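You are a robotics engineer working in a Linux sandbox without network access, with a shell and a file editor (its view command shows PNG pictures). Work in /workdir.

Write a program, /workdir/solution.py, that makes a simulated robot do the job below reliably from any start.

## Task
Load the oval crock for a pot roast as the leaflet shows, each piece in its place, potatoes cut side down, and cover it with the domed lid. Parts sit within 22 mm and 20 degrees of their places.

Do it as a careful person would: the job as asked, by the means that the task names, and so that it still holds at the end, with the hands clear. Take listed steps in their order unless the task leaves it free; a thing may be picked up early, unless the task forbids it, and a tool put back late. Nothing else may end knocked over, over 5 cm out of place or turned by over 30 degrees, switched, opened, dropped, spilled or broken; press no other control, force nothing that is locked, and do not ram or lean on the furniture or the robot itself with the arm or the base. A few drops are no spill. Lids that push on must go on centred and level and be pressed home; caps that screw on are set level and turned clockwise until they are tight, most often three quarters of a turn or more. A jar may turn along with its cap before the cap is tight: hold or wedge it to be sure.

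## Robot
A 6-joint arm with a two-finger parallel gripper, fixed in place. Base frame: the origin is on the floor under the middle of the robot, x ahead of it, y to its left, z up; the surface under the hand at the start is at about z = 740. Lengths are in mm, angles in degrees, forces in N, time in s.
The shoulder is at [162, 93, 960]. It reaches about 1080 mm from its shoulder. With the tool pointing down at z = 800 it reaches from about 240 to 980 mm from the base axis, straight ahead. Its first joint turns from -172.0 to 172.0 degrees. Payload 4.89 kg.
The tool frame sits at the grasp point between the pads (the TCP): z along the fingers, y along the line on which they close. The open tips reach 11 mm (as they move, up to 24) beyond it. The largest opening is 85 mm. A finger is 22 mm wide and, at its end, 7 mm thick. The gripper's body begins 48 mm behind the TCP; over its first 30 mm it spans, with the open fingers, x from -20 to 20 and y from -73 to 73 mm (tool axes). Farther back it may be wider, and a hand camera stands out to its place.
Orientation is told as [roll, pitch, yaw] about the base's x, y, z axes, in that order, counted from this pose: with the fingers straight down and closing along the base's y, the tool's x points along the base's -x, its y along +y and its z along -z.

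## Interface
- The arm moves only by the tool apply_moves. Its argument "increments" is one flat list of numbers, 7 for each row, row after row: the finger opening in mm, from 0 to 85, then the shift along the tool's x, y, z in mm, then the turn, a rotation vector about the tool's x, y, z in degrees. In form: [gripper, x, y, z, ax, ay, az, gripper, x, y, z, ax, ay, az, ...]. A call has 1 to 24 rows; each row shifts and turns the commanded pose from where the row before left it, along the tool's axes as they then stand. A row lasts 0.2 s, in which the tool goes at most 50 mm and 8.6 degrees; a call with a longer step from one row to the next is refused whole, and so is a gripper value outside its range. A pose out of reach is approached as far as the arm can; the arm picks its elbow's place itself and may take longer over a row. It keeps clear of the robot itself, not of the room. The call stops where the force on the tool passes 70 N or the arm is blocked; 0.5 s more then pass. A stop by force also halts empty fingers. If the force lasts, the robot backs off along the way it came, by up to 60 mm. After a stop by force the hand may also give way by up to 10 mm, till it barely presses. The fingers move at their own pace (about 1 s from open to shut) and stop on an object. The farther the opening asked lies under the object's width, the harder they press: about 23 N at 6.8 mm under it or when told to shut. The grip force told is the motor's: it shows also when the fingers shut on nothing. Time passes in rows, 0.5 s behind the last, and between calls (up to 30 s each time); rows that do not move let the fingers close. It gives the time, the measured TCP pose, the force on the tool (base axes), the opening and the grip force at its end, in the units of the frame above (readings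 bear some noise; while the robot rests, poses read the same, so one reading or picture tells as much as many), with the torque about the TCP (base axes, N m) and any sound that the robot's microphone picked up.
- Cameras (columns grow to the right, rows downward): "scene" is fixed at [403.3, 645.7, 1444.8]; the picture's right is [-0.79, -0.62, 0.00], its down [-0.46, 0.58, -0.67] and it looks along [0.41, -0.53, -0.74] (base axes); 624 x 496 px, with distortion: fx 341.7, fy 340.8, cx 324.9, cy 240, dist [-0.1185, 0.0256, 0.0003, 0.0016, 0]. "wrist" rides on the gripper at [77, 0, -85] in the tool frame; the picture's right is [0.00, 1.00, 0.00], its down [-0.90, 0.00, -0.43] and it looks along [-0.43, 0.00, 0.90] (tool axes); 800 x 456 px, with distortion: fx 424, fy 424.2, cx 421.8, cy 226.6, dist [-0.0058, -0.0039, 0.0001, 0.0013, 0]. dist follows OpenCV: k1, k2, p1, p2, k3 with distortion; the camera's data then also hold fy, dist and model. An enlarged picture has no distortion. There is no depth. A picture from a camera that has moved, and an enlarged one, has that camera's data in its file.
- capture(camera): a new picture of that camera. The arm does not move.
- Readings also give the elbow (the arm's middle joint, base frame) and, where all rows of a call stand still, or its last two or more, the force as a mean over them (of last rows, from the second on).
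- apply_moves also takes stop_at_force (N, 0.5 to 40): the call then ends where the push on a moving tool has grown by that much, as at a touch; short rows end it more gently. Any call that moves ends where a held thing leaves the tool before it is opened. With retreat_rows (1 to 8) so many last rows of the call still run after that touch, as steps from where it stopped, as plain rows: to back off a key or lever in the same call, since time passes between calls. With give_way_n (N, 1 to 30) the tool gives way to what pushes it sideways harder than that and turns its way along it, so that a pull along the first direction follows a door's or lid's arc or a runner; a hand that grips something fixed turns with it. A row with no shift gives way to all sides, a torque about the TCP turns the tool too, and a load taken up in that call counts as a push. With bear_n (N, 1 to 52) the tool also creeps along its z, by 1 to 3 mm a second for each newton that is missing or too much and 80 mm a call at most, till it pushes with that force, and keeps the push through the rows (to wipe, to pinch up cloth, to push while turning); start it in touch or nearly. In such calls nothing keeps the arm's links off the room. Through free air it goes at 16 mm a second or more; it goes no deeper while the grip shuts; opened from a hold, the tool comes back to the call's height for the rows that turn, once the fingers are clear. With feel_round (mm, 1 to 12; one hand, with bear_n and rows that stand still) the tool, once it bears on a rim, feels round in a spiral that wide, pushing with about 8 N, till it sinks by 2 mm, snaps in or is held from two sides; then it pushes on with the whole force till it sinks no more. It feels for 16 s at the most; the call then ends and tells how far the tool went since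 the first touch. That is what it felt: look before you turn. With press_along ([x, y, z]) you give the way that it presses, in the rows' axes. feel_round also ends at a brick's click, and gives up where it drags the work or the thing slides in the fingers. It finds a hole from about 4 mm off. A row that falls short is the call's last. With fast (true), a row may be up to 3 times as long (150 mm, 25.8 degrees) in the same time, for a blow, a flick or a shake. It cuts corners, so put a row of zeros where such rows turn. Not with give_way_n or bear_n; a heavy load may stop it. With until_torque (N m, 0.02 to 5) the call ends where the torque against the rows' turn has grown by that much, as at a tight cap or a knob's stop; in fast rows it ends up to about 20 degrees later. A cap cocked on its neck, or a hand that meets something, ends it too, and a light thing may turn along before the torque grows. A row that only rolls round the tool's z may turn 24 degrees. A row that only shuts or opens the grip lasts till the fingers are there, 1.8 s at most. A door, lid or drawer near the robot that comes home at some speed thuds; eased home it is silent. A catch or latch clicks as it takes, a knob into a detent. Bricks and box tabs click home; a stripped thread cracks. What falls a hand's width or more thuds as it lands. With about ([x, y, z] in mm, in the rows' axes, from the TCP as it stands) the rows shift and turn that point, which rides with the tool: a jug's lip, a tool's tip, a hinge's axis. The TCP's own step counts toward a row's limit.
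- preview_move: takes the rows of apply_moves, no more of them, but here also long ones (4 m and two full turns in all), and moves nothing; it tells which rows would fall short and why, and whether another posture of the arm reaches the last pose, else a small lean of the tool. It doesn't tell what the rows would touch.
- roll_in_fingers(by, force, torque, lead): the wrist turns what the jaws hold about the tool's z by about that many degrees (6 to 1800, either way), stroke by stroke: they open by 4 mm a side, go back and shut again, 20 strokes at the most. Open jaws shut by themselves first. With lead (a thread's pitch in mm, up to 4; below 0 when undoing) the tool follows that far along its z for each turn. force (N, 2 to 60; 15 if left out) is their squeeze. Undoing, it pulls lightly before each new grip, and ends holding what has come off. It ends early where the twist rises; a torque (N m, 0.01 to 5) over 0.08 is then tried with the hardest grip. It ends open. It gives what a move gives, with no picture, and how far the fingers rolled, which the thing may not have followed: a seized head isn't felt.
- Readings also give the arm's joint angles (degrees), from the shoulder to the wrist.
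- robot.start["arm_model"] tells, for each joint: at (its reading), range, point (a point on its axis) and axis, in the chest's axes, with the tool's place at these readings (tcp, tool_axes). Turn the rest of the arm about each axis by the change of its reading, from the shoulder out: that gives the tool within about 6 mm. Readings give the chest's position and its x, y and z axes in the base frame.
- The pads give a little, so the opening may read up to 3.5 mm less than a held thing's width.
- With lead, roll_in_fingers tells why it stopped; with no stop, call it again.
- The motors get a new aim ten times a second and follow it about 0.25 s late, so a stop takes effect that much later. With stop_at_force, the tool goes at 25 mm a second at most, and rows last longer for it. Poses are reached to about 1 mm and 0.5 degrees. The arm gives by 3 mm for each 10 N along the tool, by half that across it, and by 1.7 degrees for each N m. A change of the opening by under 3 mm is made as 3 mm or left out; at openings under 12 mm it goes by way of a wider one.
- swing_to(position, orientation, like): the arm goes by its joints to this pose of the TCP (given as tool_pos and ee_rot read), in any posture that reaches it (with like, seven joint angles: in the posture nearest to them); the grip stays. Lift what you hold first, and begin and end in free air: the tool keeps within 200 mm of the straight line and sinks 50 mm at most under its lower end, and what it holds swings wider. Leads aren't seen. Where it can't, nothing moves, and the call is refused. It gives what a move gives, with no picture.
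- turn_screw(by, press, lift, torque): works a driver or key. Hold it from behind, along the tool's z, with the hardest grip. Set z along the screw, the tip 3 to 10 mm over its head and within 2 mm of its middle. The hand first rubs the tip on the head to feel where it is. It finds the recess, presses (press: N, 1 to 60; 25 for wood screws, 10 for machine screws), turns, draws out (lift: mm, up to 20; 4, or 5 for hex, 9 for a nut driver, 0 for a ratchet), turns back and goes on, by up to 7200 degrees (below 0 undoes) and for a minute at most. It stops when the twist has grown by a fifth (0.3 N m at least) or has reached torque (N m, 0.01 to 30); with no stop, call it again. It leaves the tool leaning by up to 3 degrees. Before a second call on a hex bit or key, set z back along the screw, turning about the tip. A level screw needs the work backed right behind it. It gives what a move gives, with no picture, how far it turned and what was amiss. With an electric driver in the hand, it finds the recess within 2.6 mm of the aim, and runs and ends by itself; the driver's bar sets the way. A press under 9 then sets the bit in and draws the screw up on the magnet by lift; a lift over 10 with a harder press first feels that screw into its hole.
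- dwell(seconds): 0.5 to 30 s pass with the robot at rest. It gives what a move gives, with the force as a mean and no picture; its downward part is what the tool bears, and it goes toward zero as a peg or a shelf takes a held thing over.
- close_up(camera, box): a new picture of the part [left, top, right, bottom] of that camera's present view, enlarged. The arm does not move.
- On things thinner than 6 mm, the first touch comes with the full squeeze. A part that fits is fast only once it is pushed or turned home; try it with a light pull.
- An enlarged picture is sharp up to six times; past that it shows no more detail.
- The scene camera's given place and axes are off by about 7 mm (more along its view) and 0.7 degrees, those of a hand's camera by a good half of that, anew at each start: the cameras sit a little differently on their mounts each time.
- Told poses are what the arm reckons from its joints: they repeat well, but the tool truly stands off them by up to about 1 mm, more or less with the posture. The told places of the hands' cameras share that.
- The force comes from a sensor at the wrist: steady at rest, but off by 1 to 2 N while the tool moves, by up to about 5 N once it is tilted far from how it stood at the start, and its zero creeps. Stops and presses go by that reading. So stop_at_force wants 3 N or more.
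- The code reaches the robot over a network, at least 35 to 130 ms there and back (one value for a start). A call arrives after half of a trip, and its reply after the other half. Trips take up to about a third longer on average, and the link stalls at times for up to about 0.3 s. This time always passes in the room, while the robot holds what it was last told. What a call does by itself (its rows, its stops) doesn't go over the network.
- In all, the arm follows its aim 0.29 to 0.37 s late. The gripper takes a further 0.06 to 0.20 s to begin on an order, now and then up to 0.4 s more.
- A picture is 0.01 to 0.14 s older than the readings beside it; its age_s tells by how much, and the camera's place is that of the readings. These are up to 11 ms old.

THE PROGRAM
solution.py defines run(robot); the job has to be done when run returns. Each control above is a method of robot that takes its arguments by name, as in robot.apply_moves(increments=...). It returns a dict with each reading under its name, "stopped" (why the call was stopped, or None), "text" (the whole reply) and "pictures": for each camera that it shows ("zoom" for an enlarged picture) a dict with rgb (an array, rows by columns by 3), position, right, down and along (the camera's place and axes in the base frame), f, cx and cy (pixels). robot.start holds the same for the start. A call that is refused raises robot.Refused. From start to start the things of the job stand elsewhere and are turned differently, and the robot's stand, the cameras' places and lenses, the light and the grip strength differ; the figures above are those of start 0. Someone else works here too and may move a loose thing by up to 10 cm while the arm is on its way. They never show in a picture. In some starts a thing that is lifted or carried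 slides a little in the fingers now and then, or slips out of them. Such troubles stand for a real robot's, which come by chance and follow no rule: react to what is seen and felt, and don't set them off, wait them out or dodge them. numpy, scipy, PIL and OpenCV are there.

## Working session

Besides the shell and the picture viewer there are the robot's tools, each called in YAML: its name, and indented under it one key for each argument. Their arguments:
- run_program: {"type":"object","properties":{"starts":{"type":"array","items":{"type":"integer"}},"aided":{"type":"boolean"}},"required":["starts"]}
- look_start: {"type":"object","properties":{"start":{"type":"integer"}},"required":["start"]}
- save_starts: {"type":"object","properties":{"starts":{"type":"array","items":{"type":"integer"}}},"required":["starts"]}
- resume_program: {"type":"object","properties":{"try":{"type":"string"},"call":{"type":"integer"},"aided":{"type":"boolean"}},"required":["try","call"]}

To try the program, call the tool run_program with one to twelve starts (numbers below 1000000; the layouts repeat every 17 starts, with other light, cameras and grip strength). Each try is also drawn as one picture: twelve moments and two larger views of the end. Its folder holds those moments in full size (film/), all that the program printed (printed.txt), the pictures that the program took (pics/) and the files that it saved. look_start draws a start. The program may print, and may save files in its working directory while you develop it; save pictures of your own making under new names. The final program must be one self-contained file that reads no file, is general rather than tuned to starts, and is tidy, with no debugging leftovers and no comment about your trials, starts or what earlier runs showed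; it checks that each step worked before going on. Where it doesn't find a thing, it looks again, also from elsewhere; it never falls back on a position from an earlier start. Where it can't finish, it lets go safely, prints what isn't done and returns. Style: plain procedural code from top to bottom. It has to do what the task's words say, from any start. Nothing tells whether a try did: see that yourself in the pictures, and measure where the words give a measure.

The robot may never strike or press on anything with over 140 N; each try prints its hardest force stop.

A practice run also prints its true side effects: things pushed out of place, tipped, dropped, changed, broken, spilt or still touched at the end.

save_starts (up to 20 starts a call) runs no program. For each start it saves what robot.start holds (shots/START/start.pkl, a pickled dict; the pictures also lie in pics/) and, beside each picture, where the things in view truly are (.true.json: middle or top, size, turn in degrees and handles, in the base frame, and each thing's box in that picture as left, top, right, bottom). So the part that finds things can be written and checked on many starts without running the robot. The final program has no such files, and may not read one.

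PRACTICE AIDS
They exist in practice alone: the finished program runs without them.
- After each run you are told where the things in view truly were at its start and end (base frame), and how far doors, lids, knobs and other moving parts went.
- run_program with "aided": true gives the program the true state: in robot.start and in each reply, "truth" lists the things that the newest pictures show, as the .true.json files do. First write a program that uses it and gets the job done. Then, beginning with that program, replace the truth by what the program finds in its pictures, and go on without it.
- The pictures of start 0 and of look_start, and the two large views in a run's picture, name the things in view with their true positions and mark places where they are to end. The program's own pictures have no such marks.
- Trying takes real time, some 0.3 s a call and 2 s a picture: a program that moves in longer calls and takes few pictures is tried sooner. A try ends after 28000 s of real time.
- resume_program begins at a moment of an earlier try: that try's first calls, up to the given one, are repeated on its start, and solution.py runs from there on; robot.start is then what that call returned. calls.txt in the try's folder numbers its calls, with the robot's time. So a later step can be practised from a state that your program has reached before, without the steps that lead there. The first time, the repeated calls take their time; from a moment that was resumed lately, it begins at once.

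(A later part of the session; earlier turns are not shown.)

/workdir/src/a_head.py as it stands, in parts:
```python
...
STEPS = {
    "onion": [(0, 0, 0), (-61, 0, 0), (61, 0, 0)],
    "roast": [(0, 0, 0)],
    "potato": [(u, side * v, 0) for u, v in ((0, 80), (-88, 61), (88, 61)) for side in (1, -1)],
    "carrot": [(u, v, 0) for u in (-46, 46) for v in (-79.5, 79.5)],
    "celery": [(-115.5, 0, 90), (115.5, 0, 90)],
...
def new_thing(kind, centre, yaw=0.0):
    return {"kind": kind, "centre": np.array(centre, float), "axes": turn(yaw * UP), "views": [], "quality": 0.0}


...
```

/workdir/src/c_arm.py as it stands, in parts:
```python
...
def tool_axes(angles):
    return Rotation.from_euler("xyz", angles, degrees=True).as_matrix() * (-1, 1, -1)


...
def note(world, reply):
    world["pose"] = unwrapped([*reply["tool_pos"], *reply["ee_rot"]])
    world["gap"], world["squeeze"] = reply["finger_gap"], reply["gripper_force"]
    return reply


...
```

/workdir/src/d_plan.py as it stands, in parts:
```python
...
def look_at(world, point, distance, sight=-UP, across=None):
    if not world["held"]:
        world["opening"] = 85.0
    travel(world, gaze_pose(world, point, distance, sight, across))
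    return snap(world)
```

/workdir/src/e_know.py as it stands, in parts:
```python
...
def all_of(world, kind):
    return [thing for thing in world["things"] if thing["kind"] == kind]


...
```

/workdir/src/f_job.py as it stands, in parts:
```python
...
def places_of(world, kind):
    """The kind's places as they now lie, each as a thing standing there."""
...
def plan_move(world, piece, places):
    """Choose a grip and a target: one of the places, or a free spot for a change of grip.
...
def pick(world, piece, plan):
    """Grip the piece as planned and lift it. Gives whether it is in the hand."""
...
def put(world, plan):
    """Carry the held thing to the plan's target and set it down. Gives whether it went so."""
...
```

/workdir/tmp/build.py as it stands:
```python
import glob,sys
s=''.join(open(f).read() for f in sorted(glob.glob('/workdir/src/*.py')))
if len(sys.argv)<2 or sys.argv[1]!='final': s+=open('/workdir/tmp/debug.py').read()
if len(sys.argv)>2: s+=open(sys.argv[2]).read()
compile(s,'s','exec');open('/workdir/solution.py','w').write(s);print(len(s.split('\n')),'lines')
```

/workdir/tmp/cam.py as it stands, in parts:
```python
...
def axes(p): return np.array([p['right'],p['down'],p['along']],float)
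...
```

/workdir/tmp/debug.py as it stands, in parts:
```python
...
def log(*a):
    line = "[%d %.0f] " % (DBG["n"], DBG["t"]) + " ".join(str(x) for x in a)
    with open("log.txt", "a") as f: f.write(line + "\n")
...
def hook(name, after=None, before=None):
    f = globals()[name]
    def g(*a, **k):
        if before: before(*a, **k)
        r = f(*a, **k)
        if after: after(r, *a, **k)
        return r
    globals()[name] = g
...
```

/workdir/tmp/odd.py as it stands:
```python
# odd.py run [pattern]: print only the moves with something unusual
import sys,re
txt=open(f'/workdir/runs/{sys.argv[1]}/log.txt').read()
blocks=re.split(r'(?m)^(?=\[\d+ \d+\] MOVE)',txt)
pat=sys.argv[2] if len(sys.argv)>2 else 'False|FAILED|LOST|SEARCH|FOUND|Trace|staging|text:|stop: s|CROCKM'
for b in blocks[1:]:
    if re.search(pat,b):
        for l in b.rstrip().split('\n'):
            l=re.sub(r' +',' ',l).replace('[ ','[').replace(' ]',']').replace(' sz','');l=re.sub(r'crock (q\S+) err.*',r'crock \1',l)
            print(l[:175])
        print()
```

run_program:
  starts: [7,8,9,10,11,13,15,16]
  aided: true

```text
start 7: the program ran to its end; ended at 718 s after 326 calls; force stops 0; side effects: none; picture: runs/023_start7/film.png
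truly, at the start (base frame, mm): oval crock middle [888.0, 305.0, 776.0], turned -87.0 degrees; tied roast middle [619.0, 272.0, 779.0], turned -86.0 degrees; domed lid middle [813.0, 706.0, 783.0], turned -89.0 degrees; onion slice middle [959.0, -8.0, 758.0], turned -100.0 degrees; onion slice middle [947.0, -119.0, 758.0], turned -166.0 degrees; onion slice middle [1084.0, -215.0, 748.0], turned -41.0 degrees; potato half middle [574.0, 79.0, 751.0], turned -42.0 degrees; potato half middle [571.0, -208.0, 751.0], turned 89.0 degrees; potato half middle [598.0, -55.0, 758.0], turned 122.0 degrees; potato half middle [574.0, -274.0, 751.0], turned 94.0 degrees; potato half middle [691.0, -2.0, 761.0], turned -21.0 degrees; potato half middle [726.0, -68.0, 761.0], turned -89.0 degrees; carrot slice middle [980.0, -210.0, 760.0], turned -63.0 degrees; carrot slice middle [881.0, -285.0, 750.0], turned 119.0 degrees; carrot slice middle [664.0, 89.0, 750.0], turned 134.0 degrees; carrot slice middle [800.0, -64.0, 760.0], turned -91.0 degrees
truly, at the end (base frame, mm): oval crock middle [888.0, 305.0, 776.0], turned -87.0 degrees; tied roast middle [889.0, 304.0, 791.0], turned -88.0 degrees; domed lid middle [813.0, 706.0, 783.0], turned -89.0 degrees; onion slice middle [892.0, 243.0, 754.0], turned -78.0 degrees; onion slice middle [888.0, 303.0, 754.0], turned -91.0 degrees; onion slice middle [887.0, 366.0, 754.0], turned 28.0 degrees; potato half middle [942.0, 393.0, 757.0], turned 6.0 degrees; potato half middle [949.0, 218.0, 757.0], turned 88.0 degrees; potato half middle [968.0, 301.0, 757.0], turned -104.0 degrees; potato half middle [832.0, 215.0, 757.0], turned 32.0 degrees; carrot slice middle [969.0, 257.0, 756.0], turned 158.0 degrees; celery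 piece middle [883.0, 418.0, 754.0], turned 93.0 degrees; celery piece middle [1116.0, -65.0, 748.0], turned -22.0 degrees; butter pat middle [800.0, -140.0, 757.0], turned -83.0 degrees; butter pat middle [804.0, -296.0, 747.0], turned -19.0 degrees; herb bundle middle [732.0, -232.0, 758.0], turned 125.0 degrees
Not done: celery, herbs, butter, lid
t=718 cpu=57 calls=326 {'MOVE': 15}

start 8: the program ran to its end; ended at 705 s after 334 calls; force stops 0; side effects: none; picture: runs/023_start8/film.png
truly, at the start (base frame, mm): oval crock middle [591.0, 5.0, 776.0], turned -89.0 degrees; tied roast middle [335.0, -8.0, 779.0], turned -87.0 degrees; domed lid middle [511.0, 391.0, 783.0], turned -91.0 degrees; onion slice middle [659.0, -308.0, 758.0], turned -100.0 degrees; onion slice middle [859.0, -384.0, 748.0], turned 100.0 degrees; onion slice middle [666.0, -545.0, 758.0], turned 94.0 degrees; potato half middle [493.0, -303.0, 761.0], turned -89.0 degrees; potato half middle [298.0, -432.0, 758.0], turned -41.0 degrees; potato half middle [390.0, -212.0, 751.0], turned -10.0 degrees; potato half middle [584.0, -304.0, 761.0], turned 155.0 degrees; potato half middle [292.0, -181.0, 751.0], turned -68.0 degrees; potato half middle [426.0, -368.0, 761.0], turned -89.0 degrees; carrot slice middle [282.0, -360.0, 750.0], turned 83.0 degrees; carrot slice middle [314.0, -580.0, 750.0], turned 27.0 degrees; carrot slice middle [740.0, -311.0, 750.0], turned -153.0 degrees; carrot slice middle [500.0, -364.0, 760.0], turned -91.0 degrees
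truly, at the end (base frame, mm): oval crock middle [591.0, 6.0, 776.0], turned -89.0 degrees; tied roast middle [591.0, 3.0, 791.0], turned -89.0 degrees; domed lid middle [591.0, 3.0, 843.0], turned -178.0 degrees; onion slice middle [594.0, -60.0, 754.0], turned 94.0 degrees; potato half middle [510.0, 5.0, 757.0], turned -50.0 degrees; potato half middle [529.0, 90.0, 757.0], turned -14.0 degrees; potato half middle [648.0, 92.0, 757.0], turned 83.0 degrees; potato half middle [670.0, 6.0, 757.0], turned -166.0 degrees; potato half middle [532.0, -83.0, 757.0], turned 35.0 degrees; potato half middle [649.0, -79.0, 757.0], turned -68.0 degrees; carrot slice middle [668.0, -39.0, 756.0], turned -107.0 degrees; carrot slice middle [511.0, -43.0, 756.0], turned 155.0 degrees; carrot slice middle [669.0, 52.0, 756.0], turned -140.0 degrees; carrot slice middle [511.0, 49.0, 756.0], turned -20.0 degrees; celery piece middle [589.0, 121.0, 754.0], turned -89.0 degrees; celery piece middle [593.0, -110.0, 754.0], turned -89.0 degrees
The crock is loaded and covered.
t=705 cpu=63 calls=334 {'MOVE': 21, 'pick False': 1, 'LOST': 1, 'left the tool': 1}

start 9: the program ran to its end; ended at 696 s after 334 calls; force stops 0; side effects: none; picture: runs/023_start9/film.png
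truly, at the start (base frame, mm): oval crock middle [713.0, 367.0, 776.0], turned -90.0 degrees; tied roast middle [486.0, 356.0, 779.0], turned -85.0 degrees; domed lid middle [636.0, 763.0, 783.0], turned -93.0 degrees; onion slice middle [809.0, 42.0, 758.0], turned -100.0 degrees; onion slice middle [838.0, -73.0, 758.0], turned -175.0 degrees; onion slice middle [809.0, -195.0, 758.0], turned -41.0 degrees; potato half middle [563.0, -172.0, 761.0], turned 117.0 degrees; potato half middle [641.0, -200.0, 761.0], turned -69.0 degrees; potato half middle [499.0, -90.0, 761.0], turned -93.0 degrees; potato half middle [430.0, -179.0, 751.0], turned 71.0 degrees; potato half middle [531.0, 50.0, 761.0], turned -2.0 degrees; potato half middle [576.0, -18.0, 761.0], turned -89.0 degrees; carrot slice middle [419.0, -100.0, 750.0], turned -137.0 degrees; carrot slice middle [471.0, -252.0, 750.0], turned 130.0 degrees; carrot slice middle [518.0, 140.0, 750.0], turned 121.0 degrees; carrot slice middle [650.0, -14.0, 760.0], turned -91.0 degrees
truly, at the end (base frame, mm): oval crock middle [713.0, 367.0, 776.0], turned -90.0 degrees; tied roast middle [711.0, 365.0, 791.0], turned -91.0 degrees; domed lid middle [713.0, 367.0, 843.0], turned 180.0 degrees; onion slice middle [714.0, 307.0, 754.0], turned 3.0 degrees; potato half middle [632.0, 367.0, 757.0], turned 166.0 degrees; potato half middle [792.0, 368.0, 757.0], turned -22.0 degrees; potato half middle [772.0, 282.0, 757.0], turned -99.0 degrees; potato half middle [654.0, 455.0, 757.0], turned 40.0 degrees; potato half middle [654.0, 279.0, 757.0], turned 51.0 degrees; potato half middle [771.0, 455.0, 757.0], turned -29.0 degrees; carrot slice middle [635.0, 415.0, 756.0], turned -145.0 degrees; carrot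 slice middle [633.0, 323.0, 756.0], turned 152.0 degrees; carrot slice middle [792.0, 412.0, 756.0], turned 170.0 degrees; carrot slice middle [791.0, 322.0, 756.0], turned -61.0 degrees; celery piece middle [714.0, 249.0, 754.0], turned -90.0 degrees; celery piece middle [712.0, 482.0, 754.0], turned 91.0 degrees
The crock is loaded and covered.
t=696 cpu=58 calls=334 {'MOVE': 20}

start 10: the program ran to its end; ended at 790 s after 355 calls; force stops 0; side effects: none; picture: runs/023_start10/film.png
truly, at the start (base frame, mm): oval crock middle [817.0, 397.0, 776.0], turned -87.0 degrees; tied roast middle [572.0, 413.0, 779.0], turned -86.0 degrees; domed lid middle [754.0, 783.0, 783.0], turned -86.0 degrees; onion slice middle [909.0, 92.0, 758.0], turned -100.0 degrees; onion slice middle [688.0, -44.0, 758.0], turned -105.0 degrees; onion slice middle [1091.0, -13.0, 748.0], turned 110.0 degrees; potato half middle [611.0, 71.0, 761.0], turned 82.0 degrees; potato half middle [798.0, 95.0, 761.0], turned -159.0 degrees; potato half middle [544.0, -156.0, 757.0], turned -94.0 degrees; potato half middle [507.0, 2.0, 751.0], turned 144.0 degrees; potato half middle [540.0, 197.0, 751.0], turned 9.0 degrees; potato half middle [676.0, 32.0, 761.0], turned -89.0 degrees; carrot slice middle [612.0, -148.0, 760.0], turned -74.0 degrees; carrot slice middle [998.0, -107.0, 750.0], turned -1.0 degrees; carrot slice middle [673.0, 113.0, 760.0], turned 39.0 degrees; carrot slice middle [750.0, 36.0, 760.0], turned -91.0 degrees
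truly, at the end (base frame, mm): oval crock middle [817.0, 397.0, 776.0], turned -87.0 degrees; tied roast middle [820.0, 395.0, 791.0], turned -87.0 degrees; domed lid middle [818.0, 397.0, 843.0], turned -177.0 degrees; onion slice middle [824.0, 336.0, 754.0], turned -81.0 degrees; onion slice middle [821.0, 397.0, 754.0], turned -28.0 degrees; onion slice middle [818.0, 458.0, 754.0], turned 174.0 degrees; potato half middle [881.0, 313.0, 757.0], turned 50.0 degrees; potato half middle [737.0, 392.0, 757.0], turned -141.0 degrees; potato half middle [898.0, 401.0, 757.0], turned -94.0 degrees; potato half middle [872.0, 486.0, 757.0], turned -166.0 degrees; potato half middle [754.0, 483.0, 757.0], turned -32.0 degrees; potato half middle [763.0, 307.0, 757.0], turned -36.0 degrees; carrot slice middle [894.0, 446.0, 756.0], turned -60.0 degrees; carrot slice middle [739.0, 437.0, 756.0], turned 153.0 degrees; carrot slice middle [898.0, 354.0, 756.0], turned 62.0 degrees; carrot slice middle [741.0, 345.0, 756.0], turned -34.0 degrees
The crock is loaded and covered.
t=790 cpu=53 calls=355 {'MOVE': 20}

start 11: the program ran to its end; ended at 793 s after 358 calls; force stops 0; side effects: none; picture: runs/023_start11/film.png
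truly, at the start (base frame, mm): oval crock middle [843.0, 332.0, 776.0], turned -89.0 degrees; tied roast middle [588.0, 350.0, 779.0], turned -84.0 degrees; domed lid middle [781.0, 719.0, 783.0], turned -86.0 degrees; onion slice middle [909.0, 42.0, 758.0], turned -100.0 degrees; onion slice middle [946.0, -34.0, 758.0], turned -172.0 degrees; onion slice middle [961.0, -241.0, 748.0], turned 85.0 degrees; potato half middle [831.0, -164.0, 761.0], turned -107.0 degrees; potato half middle [603.0, 203.0, 759.0], turned -137.0 degrees; potato half middle [689.0, -220.0, 757.0], turned 21.0 degrees; potato half middle [651.0, -137.0, 761.0], turned -166.0 degrees; potato half middle [564.0, -14.0, 761.0], turned -9.0 degrees; potato half middle [676.0, -18.0, 761.0], turned -89.0 degrees; carrot slice middle [806.0, -99.0, 760.0], turned -154.0 degrees; carrot slice middle [543.0, 77.0, 755.0], turned -179.0 degrees; carrot slice middle [624.0, 141.0, 750.0], turned 52.0 degrees; carrot slice middle [750.0, -14.0, 760.0], turned -91.0 degrees
truly, at the end (base frame, mm): oval crock middle [843.0, 332.0, 776.0], turned -89.0 degrees; tied roast middle [843.0, 329.0, 791.0], turned -90.0 degrees; domed lid middle [843.0, 332.0, 843.0], turned -179.0 degrees; onion slice middle [844.0, 334.0, 754.0], turned -40.0 degrees; onion slice middle [842.0, 395.0, 754.0], turned -146.0 degrees; potato half middle [762.0, 330.0, 757.0], turned -65.0 degrees; potato half middle [921.0, 334.0, 757.0], turned -73.0 degrees; potato half middle [785.0, 243.0, 757.0], turned 125.0 degrees; potato half middle [782.0, 420.0, 757.0], turned -175.0 degrees; potato half middle [900.0, 419.0, 757.0], turned 37.0 degrees; potato half middle [903.0, 248.0, 757.0], turned -111.0 degrees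; carrot slice middle [762.0, 377.0, 756.0], turned 174.0 degrees; carrot slice middle [921.0, 379.0, 756.0], turned -10.0 degrees; carrot slice middle [763.0, 284.0, 756.0], turned 32.0 degrees; carrot slice middle [921.0, 288.0, 756.0], turned -59.0 degrees; celery piece middle [844.0, 216.0, 754.0], turned 91.0 degrees
The crock is loaded and covered.
t=793 cpu=60 calls=358 {'MOVE': 20}

start 13: the program ran to its end; ended at 866 s after 380 calls; force stops 0; side effects: none; picture: runs/023_start13/film.png
truly, at the start (base frame, mm): oval crock middle [823.0, 399.0, 776.0], turned -88.0 degrees; tied roast middle [590.0, 402.0, 779.0], turned -85.0 degrees; domed lid middle [734.0, 813.0, 783.0], turned -81.0 degrees; onion slice middle [909.0, 92.0, 758.0], turned -100.0 degrees; onion slice middle [906.0, -5.0, 758.0], turned -92.0 degrees; onion slice middle [946.0, -89.0, 758.0], turned 39.0 degrees; potato half middle [506.0, -97.0, 751.0], turned 59.0 degrees; potato half middle [522.0, 155.0, 751.0], turned -117.0 degrees; potato half middle [853.0, -166.0, 758.0], turned 55.0 degrees; potato half middle [675.0, -60.0, 761.0], turned -139.0 degrees; potato half middle [606.0, 69.0, 761.0], turned 112.0 degrees; potato half middle [676.0, 32.0, 761.0], turned -89.0 degrees; carrot slice middle [842.0, 3.0, 760.0], turned -97.0 degrees; carrot slice middle [658.0, -193.0, 750.0], turned 171.0 degrees; carrot slice middle [800.0, 63.0, 760.0], turned -160.0 degrees; carrot slice middle [750.0, 36.0, 760.0], turned -91.0 degrees
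truly, at the end (base frame, mm): oval crock middle [823.0, 399.0, 776.0], turned -88.0 degrees; tied roast middle [823.0, 397.0, 791.0], turned -90.0 degrees; domed lid middle [825.0, 397.0, 843.0], turned -178.0 degrees; onion slice middle [827.0, 338.0, 754.0], turned -84.0 degrees; potato half middle [879.0, 487.0, 757.0], turned 129.0 degrees; potato half middle [764.0, 484.0, 757.0], turned -153.0 degrees; potato half middle [904.0, 401.0, 757.0], turned 122.0 degrees; potato half middle [744.0, 397.0, 757.0], turned -103.0 degrees; potato half middle [885.0, 313.0, 757.0], turned 85.0 degrees; potato half middle [767.0, 311.0, 757.0], turned -37.0 degrees; carrot slice middle [902.0, 446.0, 756.0], turned -103.0 degrees; carrot slice middle [746.0, 352.0, 756.0], turned 165.0 degrees; carrot slice middle [742.0, 442.0, 756.0], turned 163.0 degrees; carrot slice middle [903.0, 356.0, 756.0], turned -64.0 degrees; celery piece middle [820.0, 514.0, 754.0], turned -89.0 degrees; celery piece middle [827.0, 284.0, 754.0], turned -88.0 degrees
The crock is loaded and covered.
t=866 cpu=57 calls=380 {'MOVE': 21, 'PUT FAILED': 1, 'left the tool': 2}

start 15: the program ran to its end; ended at 781 s after 352 calls; force stops 0; side effects: none; picture: runs/023_start15/film.png
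truly, at the start (base frame, mm): oval crock middle [847.0, 330.0, 776.0], turned -90.0 degrees; tied roast middle [579.0, 374.0, 779.0], turned -87.0 degrees; domed lid middle [766.0, 744.0, 783.0], turned -99.0 degrees; onion slice middle [909.0, 42.0, 758.0], turned -100.0 degrees; onion slice middle [968.0, -115.0, 754.0], turned -46.0 degrees; onion slice middle [843.0, -207.0, 757.0], turned 126.0 degrees; potato half middle [669.0, -130.0, 761.0], turned -26.0 degrees; potato half middle [576.0, 18.0, 761.0], turned -90.0 degrees; potato half middle [530.0, 97.0, 751.0], turned 44.0 degrees; potato half middle [625.0, 168.0, 751.0], turned -45.0 degrees; potato half middle [762.0, -184.0, 761.0], turned 58.0 degrees; potato half middle [676.0, -18.0, 761.0], turned -89.0 degrees; carrot slice middle [834.0, 39.0, 760.0], turned 140.0 degrees; carrot slice middle [684.0, -213.0, 756.0], turned 105.0 degrees; carrot slice middle [548.0, 184.0, 750.0], turned 143.0 degrees; carrot slice middle [750.0, -14.0, 760.0], turned -91.0 degrees
truly, at the end (base frame, mm): oval crock middle [847.0, 330.0, 776.0], turned -90.0 degrees; tied roast middle [848.0, 327.0, 791.0], turned -90.0 degrees; domed lid middle [847.0, 330.0, 843.0], turned 178.0 degrees; onion slice middle [848.0, 395.0, 754.0], turned -40.0 degrees; onion slice middle [848.0, 332.0, 754.0], turned -12.0 degrees; onion slice middle [849.0, 270.0, 754.0], turned -139.0 degrees; potato half middle [789.0, 244.0, 757.0], turned 43.0 degrees; potato half middle [927.0, 330.0, 757.0], turned -63.0 degrees; potato half middle [906.0, 416.0, 757.0], turned 76.0 degrees; potato half middle [788.0, 417.0, 757.0], turned -86.0 degrees; potato half middle [768.0, 331.0, 757.0], turned 99.0 degrees; potato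 half middle [906.0, 242.0, 757.0], turned -111.0 degrees; carrot slice middle [768.0, 285.0, 756.0], turned 128.0 degrees; carrot slice middle [928.0, 374.0, 756.0], turned 120.0 degrees; carrot slice middle [926.0, 284.0, 756.0], turned 147.0 degrees; carrot slice middle [769.0, 376.0, 756.0], turned -126.0 degrees
The crock is loaded and covered.
t=781 cpu=55 calls=352 {'MOVE': 20}

start 16: the program ran to its end; ended at 805 s after 355 calls; force stops 0; side effects: none; picture: runs/023_start16/film.png
truly, at the start (base frame, mm): oval crock middle [904.0, -128.0, 776.0], turned -135.0 degrees; tied roast middle [745.0, 53.0, 779.0], turned -141.0 degrees; domed lid middle [1116.0, 194.0, 783.0], turned -139.0 degrees; onion slice middle [743.0, -401.0, 758.0], turned -145.0 degrees; onion slice middle [693.0, -502.0, 758.0], turned 102.0 degrees; onion slice middle [814.0, -514.0, 748.0], turned 18.0 degrees; potato half middle [643.0, -64.0, 758.0], turned 69.0 degrees; potato half middle [410.0, -270.0, 761.0], turned 143.0 degrees; potato half middle [496.0, -101.0, 751.0], turned 167.0 degrees; potato half middle [415.0, -466.0, 751.0], turned -142.0 degrees; potato half middle [457.0, -315.0, 761.0], turned -119.0 degrees; potato half middle [536.0, -279.0, 761.0], turned -134.0 degrees; carrot slice middle [545.0, -61.0, 750.0], turned 133.0 degrees; carrot slice middle [285.0, -319.0, 750.0], turned -47.0 degrees; carrot slice middle [604.0, -150.0, 750.0], turned 54.0 degrees; carrot slice middle [591.0, -328.0, 760.0], turned -136.0 degrees
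truly, at the end (base frame, mm): oval crock middle [904.0, -128.0, 776.0], turned -135.0 degrees; tied roast middle [903.0, -131.0, 791.0], turned -137.0 degrees; domed lid middle [904.0, -129.0, 843.0], turned 132.0 degrees; onion slice middle [904.0, -128.0, 754.0], turned -88.0 degrees; onion slice middle [861.0, -173.0, 754.0], turned 129.0 degrees; onion slice middle [949.0, -86.0, 754.0], turned 42.0 degrees; potato half middle [849.0, -72.0, 757.0], turned 13.0 degrees; potato half middle [1007.0, -114.0, 757.0], turned -175.0 degrees; potato half middle [958.0, -188.0, 757.0], turned 172.0 degrees; potato half middle [799.0, -144.0, 757.0], turned -36.0 degrees; potato half middle [931.0, -26.0, 757.0], turned -151.0 degrees; potato half middle [882.0, -230.0, 757.0], turned -171.0 degrees; carrot slice middle [815.0, -105.0, 756.0], turned 151.0 degrees; carrot slice middle [925.0, -217.0, 756.0], turned 38.0 degrees; carrot slice middle [991.0, -156.0, 756.0], turned 8.0 degrees; carrot slice middle [882.0, -37.0, 756.0], turned -164.0 degrees
The crock is loaded and covered.
t=805 cpu=57 calls=355 {'MOVE': 20, 'left the tool': 1}
```

```bash
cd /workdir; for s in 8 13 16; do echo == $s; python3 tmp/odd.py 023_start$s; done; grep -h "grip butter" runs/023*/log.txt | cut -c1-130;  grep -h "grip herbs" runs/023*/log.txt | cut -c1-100
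```

```text
== 8
[40 108] MOVE onion[664.8 -544.1 757.9] y3 t0 q0.96 -> [591.4 -57.9 754.] cost 0.1 [0. 0. 307.5] [0. 0. 217.5] 
[42 114] aim pic 17 (array([-0.4, 0.4, -0.]), 0) q0.80 err[-1.6 1.3 -0.1] ty94.0 tt0
[45 119] stop: stopped in row 2: the held thing left the tool; the commanded pose is now the measured one [664.9 -544.1 771.4] F [-0.5 0.5 0.3]
[46 121] grip onion 52.5>54.5(0.8) 49.3>52.3(9.2) [664.9 -544.1 771.8 -0.2 -0.1 -50.1]
[47 123] pick True gap 52.3 F [-0.2 0.3 -0.2]
[49 128] set_down pic 18 [591.9 -58.4 768. 0. 0. -51.4] err[-1.9 1. 0.4] ty93.0 tt0
[51 134] stop: touch [591.8 -58.6 768.] F [0.1 0.4 0.6]
[55 140] inspected pic 19 onion[591.5 -57.5 754.] y1 t0 q0.83 err[-1.5 2.5 -0.] ty93.0 tt0 crock q0.97

[86 196] MOVE potato[583. -304.2 761.5] y-1 t0 q1.00 -> [670.4 6.7 757.5] cost 0.0 [0. 0. 315.] [0. 0. 255.] 
[88 202] aim pic 26 None q1.00 err[21. 62.8 0.5] ty155.0 tt0
[88 202] pick False gap 57.1 F [-0.8 0.3 0.1]
[92 210] LOST potato[583. -304.2 761.5] y-1 t0 q1.00 err[90. -1.2 0.5] ty-89.0 tt0
[92 210] FOUND potato[550.7 -398.9 761.4] y-1 t0 q0.99 err[-1.3 -0.9 0.4] ty155.0 tt0

== 13
[43 112] MOVE onion[906.7 91.7 757.9] y8 t0 q0.93 -> [824.3 338.1 754.] cost 0.0 [0. 0. 352.5] [0. 0. 285.] 
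[46 121] aim pic 17 (array([-0.2, 0.3, -0.]), 0) q0.77 err[-2.5 -0. -0.1] ty-100.0 tt0
[49 126] stop: stopped in row 2: the held thing left the tool; the commanded pose is now the measured one [906.6 91.8 770.8] F [0.5 0.6 0.1]
[50 128] grip onion 52.5>54.0(1.8) 49.3>52.4(8.0) [906.5 91.8 771.1 0.1 -0.2 0.4]
[51 130] pick True gap 52.4 F [0.3 0. -0.7]
[53 133] set_down pic 18 [824.4 338. 767.3 0. 0. 16.7] err[-1.9 -0.5 0.1] ty-84.0 tt0
[55 139] stop: touch [824.4 337.4 767.1] F [0.4 0.5 0.5]
[60 149] inspected pic 19 onion[825.2 340.3 754.] y25 t0 q0.83 err[-1.8 2.3 -0.] ty-84.0 tt0 crock q0.92

[60 149] MOVE onion[905.5 -5. 757.9] y2 t0 q0.97 -> [822.7 399.3 754.] cost 0.1 [0. 0. 345.] [0. 0. 330.] 
[63 158] aim pic 20 (array([-1.6, 0.6, -0.]), 0) q0.83 err[-2.1 0.6 -0.1] ty-92.0 tt0
[66 163] stop: stopped in row 2: the held thing left the tool; the commanded pose is now the measured one [903.6 -4.2 772.5] F [0.2 0.8 0.5]
[67 164] grip onion 52.5>54.0(1.8) 49.3>52.4(8.6) [903.7 -4.2 772.7 -0.1 -0.1 -12.9]
[68 166] pick True gap 52.4 F [0.1 0.7 -1.3]
[70 170] set_down pic 21 [822.5 399.2 768.9 0. 0. 61.7] err[-1.7 -1.3 -0.] ty-18.0 tt0
[72 175] stop: touch [822.3 399.5 768.7] F [0.2 0.5 0.8]
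[76 183] inspected pic 22 onion[822.7 400.2 754.] y78 t0 q0.70 err[-1.3 -0.8 -0.] ty-17.0 tt0 crock q0.91

[325 744] MOVE butter[722.2 -143. 757.] y0 t0 q0.98 -> [821.7 442.9 825.4] cost 0.1 [0. 0. 0.] [0. 0. 270.] 
[328 752] aim pic 68 (array([-0., -0., -0.]), 0) q1.00 
[333 760] grip butter 28.4>28.8(0.1) 27.4>28.1(0.4) [722.5 -143.5 775.6 0.1 -0.1 0.8]
[334 761] pick True gap 28.1 F [0. 0.9 -0.7]
[335 768] PUT FAILED gap 28.1
[336 774] set_down pic 68 [722.5 -143.5 775.6 0.1 -0.1 0.8] 
[347 796] inspected pic 71 butter[723.2 -144.8 757.] y1 t0 q1.00 crock q0.92

== 16
[317 730] MOVE butter[541.8 -171. 757.] y52 t0 q1.00 -> [936.7 -101. 825.5] cost 0.1 [0. 0. 270.] [0. 0. 270.] 
[320 738] aim pic 68 (array([0.7, 0.2, -0.]), 0) q1.00 
[327 749] stop: stopped in row 2: the held thing left the tool; the commanded pose is now the measured one [543.2 -170.4 775.7] F [0. 0.2 0.4]
[329 752] grip butter 28.4>28.7(0.0) 27.4>28.0(0.1) 26.4>25.9(0.0) 25.4>25.5(1.8) [543.2 -170.4 775.8 -0.4 0. -37.9]
[330 753] pick True gap 25.5 F [-0.1 0.5 -0.5]
[332 757] set_down pic 69 [937.4 -100.8 844.4 0. 0. -45.9] 
[334 762] stop: touch [938. -101.1 843.2] F [0.2 -0.5 2.1]
[339 772] inspected pic 70 butter[937.3 -100.5 825.] y44 t6 q0.93 crock q0.91

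[313 705]   grip butter 28.4>28.8(0.0) 27.4>27.9(1.2) [751.2 -39.8 775.4  -0.2   0.1   7.3]
[330 738]   grip butter 28.4>28.8(0.1) 27.4>27.5(1.0) [613.8 185.1 764.8   0.   -0.4  71. ]
[313 698]   grip butter 28.4>28.8(0.1) 27.4>28.1(1.4) [749.4 -89.  775.9  -0.1   0.3   7.4]
[332 738]   grip butter 28.4>28.3(0.1) 27.4>27.6(1.3) [ 540.7 -177.4  767.1    1.5   26.7 -177.4]
[315 724]   grip butter 28.4>28.8(0.1) 27.4>28.1(0.4) [749.1 -39.9 775.6  -0.4  -0.2   7.5]
[333 760]   grip butter 28.4>28.8(0.1) 27.4>28.1(0.4) [ 722.5 -143.5  775.6    0.1   -0.1    0.8]
[355 812]   grip butter 28.4>28.3(0.0) 27.4>28.1(1.3) [ 723.  -144.5  775.6    0.    -0.2    0.8]
[309 695]   grip butter 28.4>28.5(0.1) 27.4>28.2(0.6) [749.9 -89.4 775.5  -0.4   0.    7.6]
[326 728]   grip butter 28.4>28.5(0.1) 27.4>28.2(1.0) [ 527.9 -148.4  768.1   -0.3  -19.9   34.8]
[307 710]   grip butter 28.4>28.3(0.0) 27.4>28.0(0.8) [ 537.8 -383.1  774.8    0.    -0.3  -37.7]
[329 752]   grip butter 28.4>28.7(0.0) 27.4>28.0(0.1) 26.4>25.9(0.0) 25.4>25.5(1.8) [ 543.2 -170.4  775.8   -0.4    0.   -37.9]
[295 632]   grip butter 28.4>28.3(0.0) 27.4>28.1(1.0) [ 500.1 -440.4  775.7   -0.6   -0.1  -83. ]
[311 662]   grip butter 28.4>28.1(0.0) 27.4>27.6(0.8) [ 336.  -524.9  776.3    0.     0.1  -99.1]
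[294 625]   grip butter 28.4>28.8(0.1) 27.4>27.9(0.5) [651.3 -89.7 775.2  -0.1   0.2   7.1]
[310 653]   grip butter 28.4>28.5(0.0) 27.4>27.9(0.6) [420.6 -42.1 766.    0.   -0.4 -39.9]
[295 668]   grip herbs 20.5>22.9(5.9) [ 868.9 -203.1  765.1    0.     0.4   49.8]
[295 663]   grip herbs 20.5>22.8(7.2) [ 957.  -119.   775.4    1.8   -2.     2.5]
[298 690]   grip herbs 54.5>57.6(9.1) [857.  -80.8 770.9   0.    0.  -21.2]
[291 659]   grip herbs 20.5>22.7(8.7) [ 621.7 -249.4  765.9    0.5    0.   -90.1]
[289 674]   grip herbs 20.5>22.8(9.1) [ 422.2 -384.4  775.2   -0.3    0.1   -9.5]
[279 603]   grip herbs 54.5>57.1(8.5) [ 654.5 -378.8  771.8    0.     0.   -58.9]
[277 594]   grip herbs 54.5>57.6(8.1) [636.1  57.2 771.3   0.    0.2   5.2]
```

View /workdir/runs/023_start13/film.png

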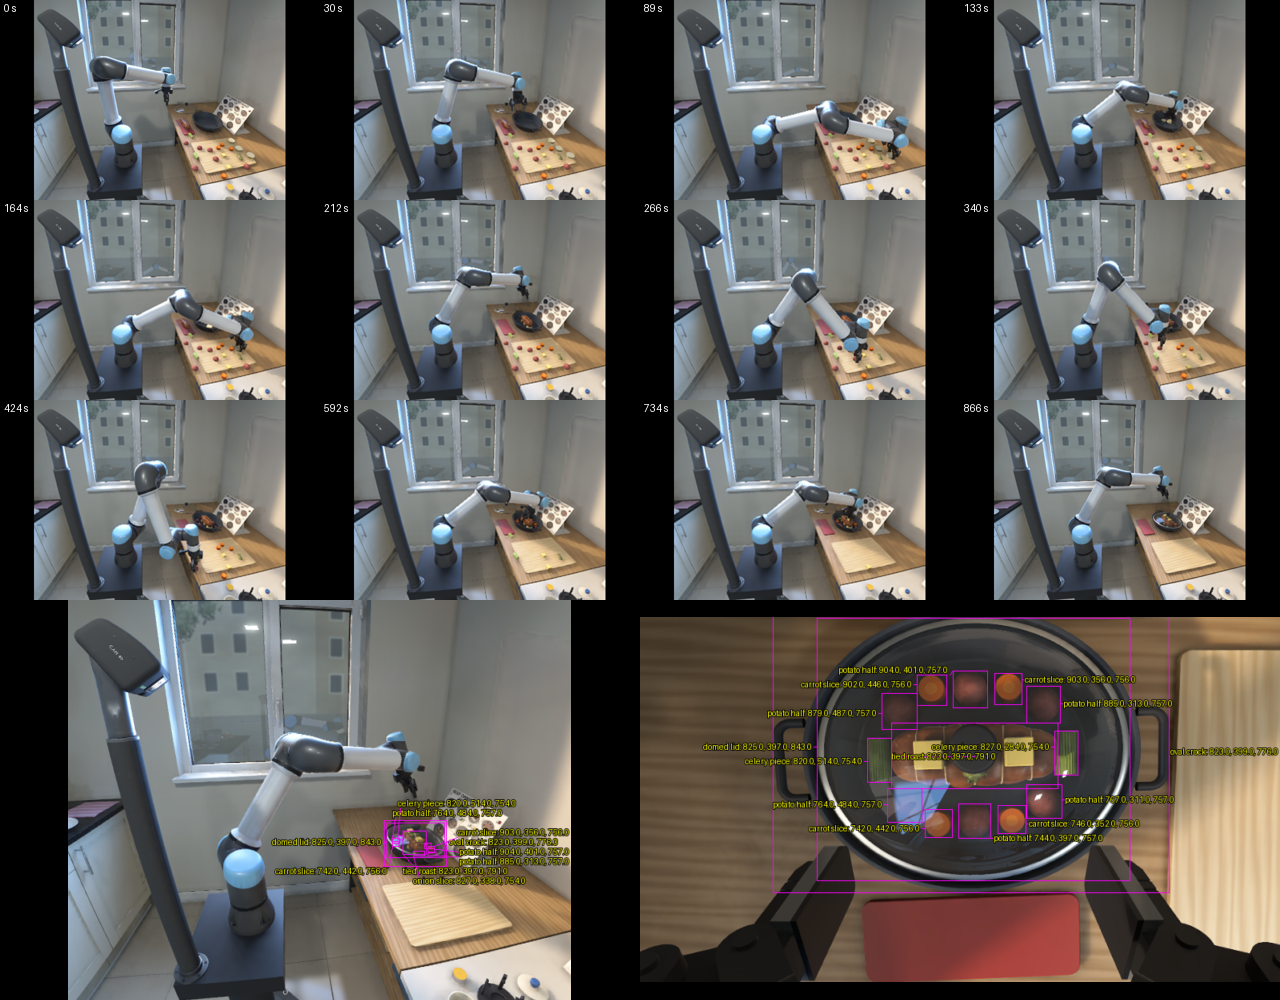

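```bash
cd /workdir; grep -B6 -A2 "left the tool" runs/019_start3/log.txt | grep -v "set_down\|inspected" | cut -c1-200 | tail -12; for f in runs/01[4-8]*/log.txt; do grep -H -B3 "PUT FAILED" $f | cut -c1-220 | tail -4; done
cat >> tmp/debug.py <<'EOF'
# injected drops
DROPS = 0.0
DROP_KINDS = None
_follow = follow
def follow(world, poses, **guard):
    if DBG.get("drop") is None or not world["held"] or len(poses) < 6: return _follow(world, poses, **guard)
    k = max(1, min(int(DBG.pop("drop") * len(poses)), len(poses) - 2, 21))
    P = np.vstack([world["pose"], poses[:k + 3]]); axes = tool_axes(P[:, 3:])
    shifts = np.einsum("nij,ni->nj", axes[:-1], np.diff(P[:, :3], axis=0))
    turns = Rotation.from_matrix(axes[:-1].transpose(0, 2, 1) @ axes[1:]).as_rotvec(degrees=True)
    op = np.full(len(shifts), world["opening"]); op[k:] = min(85, world["gap"] + 7)
    note(world, world["robot"].apply_moves(increments=np.c_[op, shifts, turns].ravel().tolist()))
    log("   DROP", world["held"]["kind"], "row", k, "of", len(poses), P[k + 1, :3]); DBG["dropped"] = P[k + 1, :3]
    world["held"] = None
    return "left the tool"
def _arm(w, plan):
    rng = DBG.setdefault("rng", np.random.default_rng(int(1e4 * abs(w["mount"].sum()))))
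    if w["held"]["kind"] in (DROP_KINDS or STEPS) and not plan["staging"] and rng.random() < DROPS: DBG["drop"] = rng.random()
hook("put", before=_arm)
EOF
cat > tmp/x.py <<'EOF'
DROPS = 1.0
def load(world):
    for kind in ("potato", "carrot", "celery", "butter", "herbs", "onion"):
        for piece, place in zip(all_of(world, kind), places_of(world, kind)):
            plan = plan_move(world, piece, [place])
            if not plan or not pick(world, piece, plan): continue
            put(world, plan)
            at = np.r_[DBG["dropped"][:2], 755]
            look_at(world, at, 330)
            L = [x for x in DBG["truth"] if kind[:4] in x["name"]]
            old = [t for t in world["things"] if t["kind"] == kind] + DBG.setdefault("old", [])
            L = [x for x in L if all(np.linalg.norm(x["centre"] - t["centre"]) > 8 for t in old)]
            if not L: log("LANDED", kind, "pic", DBG["pic"], "unseen"); continue
            x = min(L, key=lambda x: np.linalg.norm(x["centre"] - at))
            c = world["crock"]
            log("LANDED", kind, "pic", DBG["pic"], "h %.0f" % (DBG["dropped"][2] - 755), "went %.0f" % np.linalg.norm((x["centre"] - at)[:2]), "uvz", (x["centre"] - c["centre"]) @ c["axes"] + (0, 0, 36), "tilt", x["tilt"], x["size"])
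            t = new_thing(kind, x["centre"]); DBG["old"].append(t); world["things"].append(dict(t, kind="onion" if kind == "onion" else "potato" if kind != "potato" else "carrot")) if kind != "potato" and False else None
    return []
EOF
python3 tmp/build.py dev tmp/x.py
```

```text
[223 515] MOVE carrot[ 647.8 -238.5  750. ] y-2 t0 q0.94 -> [927.7 315.  756. ] cost 9.5 [  0.  -20.  307.5] [  8. -20. 285.] 
[226 525]   aim pic 50 (array([ 0.5, -1.7,  0. ]), 0) q0.99 err[ 0.2 -2.2  0. ] ty94.0 tt0 sz
[230 532]   grip carrot 28.5>31.3(6.7) 25.3>30.9(20.3) [ 645.2 -235.9  767.7    0.4  -20.1  -55. ]
[231 533]   pick True gap 30.9 F [-0.7  0.5 -1.6]
[232 537]    stop: stopped in row 18: the held thing left the tool; the commanded pose is now the measured one [844.1 156.5 859.1] F [-1.6  0.1 -1.4]
[232 537]   TRAVEL FAILED [844.1 156.5 859.1   6.  -19.8  -5.4] [923.3 311.4 805.4   8.  -20.   14.3]
[232 537]   PUT FAILED gap 25.2
runs/014_start4/log.txt-[163 358]   pick True gap 40.3 F [-0.1  0.1 -0.8]
runs/014_start4/log.txt-[164 361]    stop: stopped in row 9: the held thing left the tool; the commanded pose is now the measured one [561.8 181.4 843.8] F [ 0.2 -0.2 -0.2]
runs/014_start4/log.txt-[164 361]   TRAVEL FAILED [561.8 181.4 843.8  -0.3   0.  -23.9] [684.6 447.1 800.8   0.    0.  -38.5]
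runs/014_start4/log.txt:[164 361]   PUT FAILED gap 27.1
1356 lines
```

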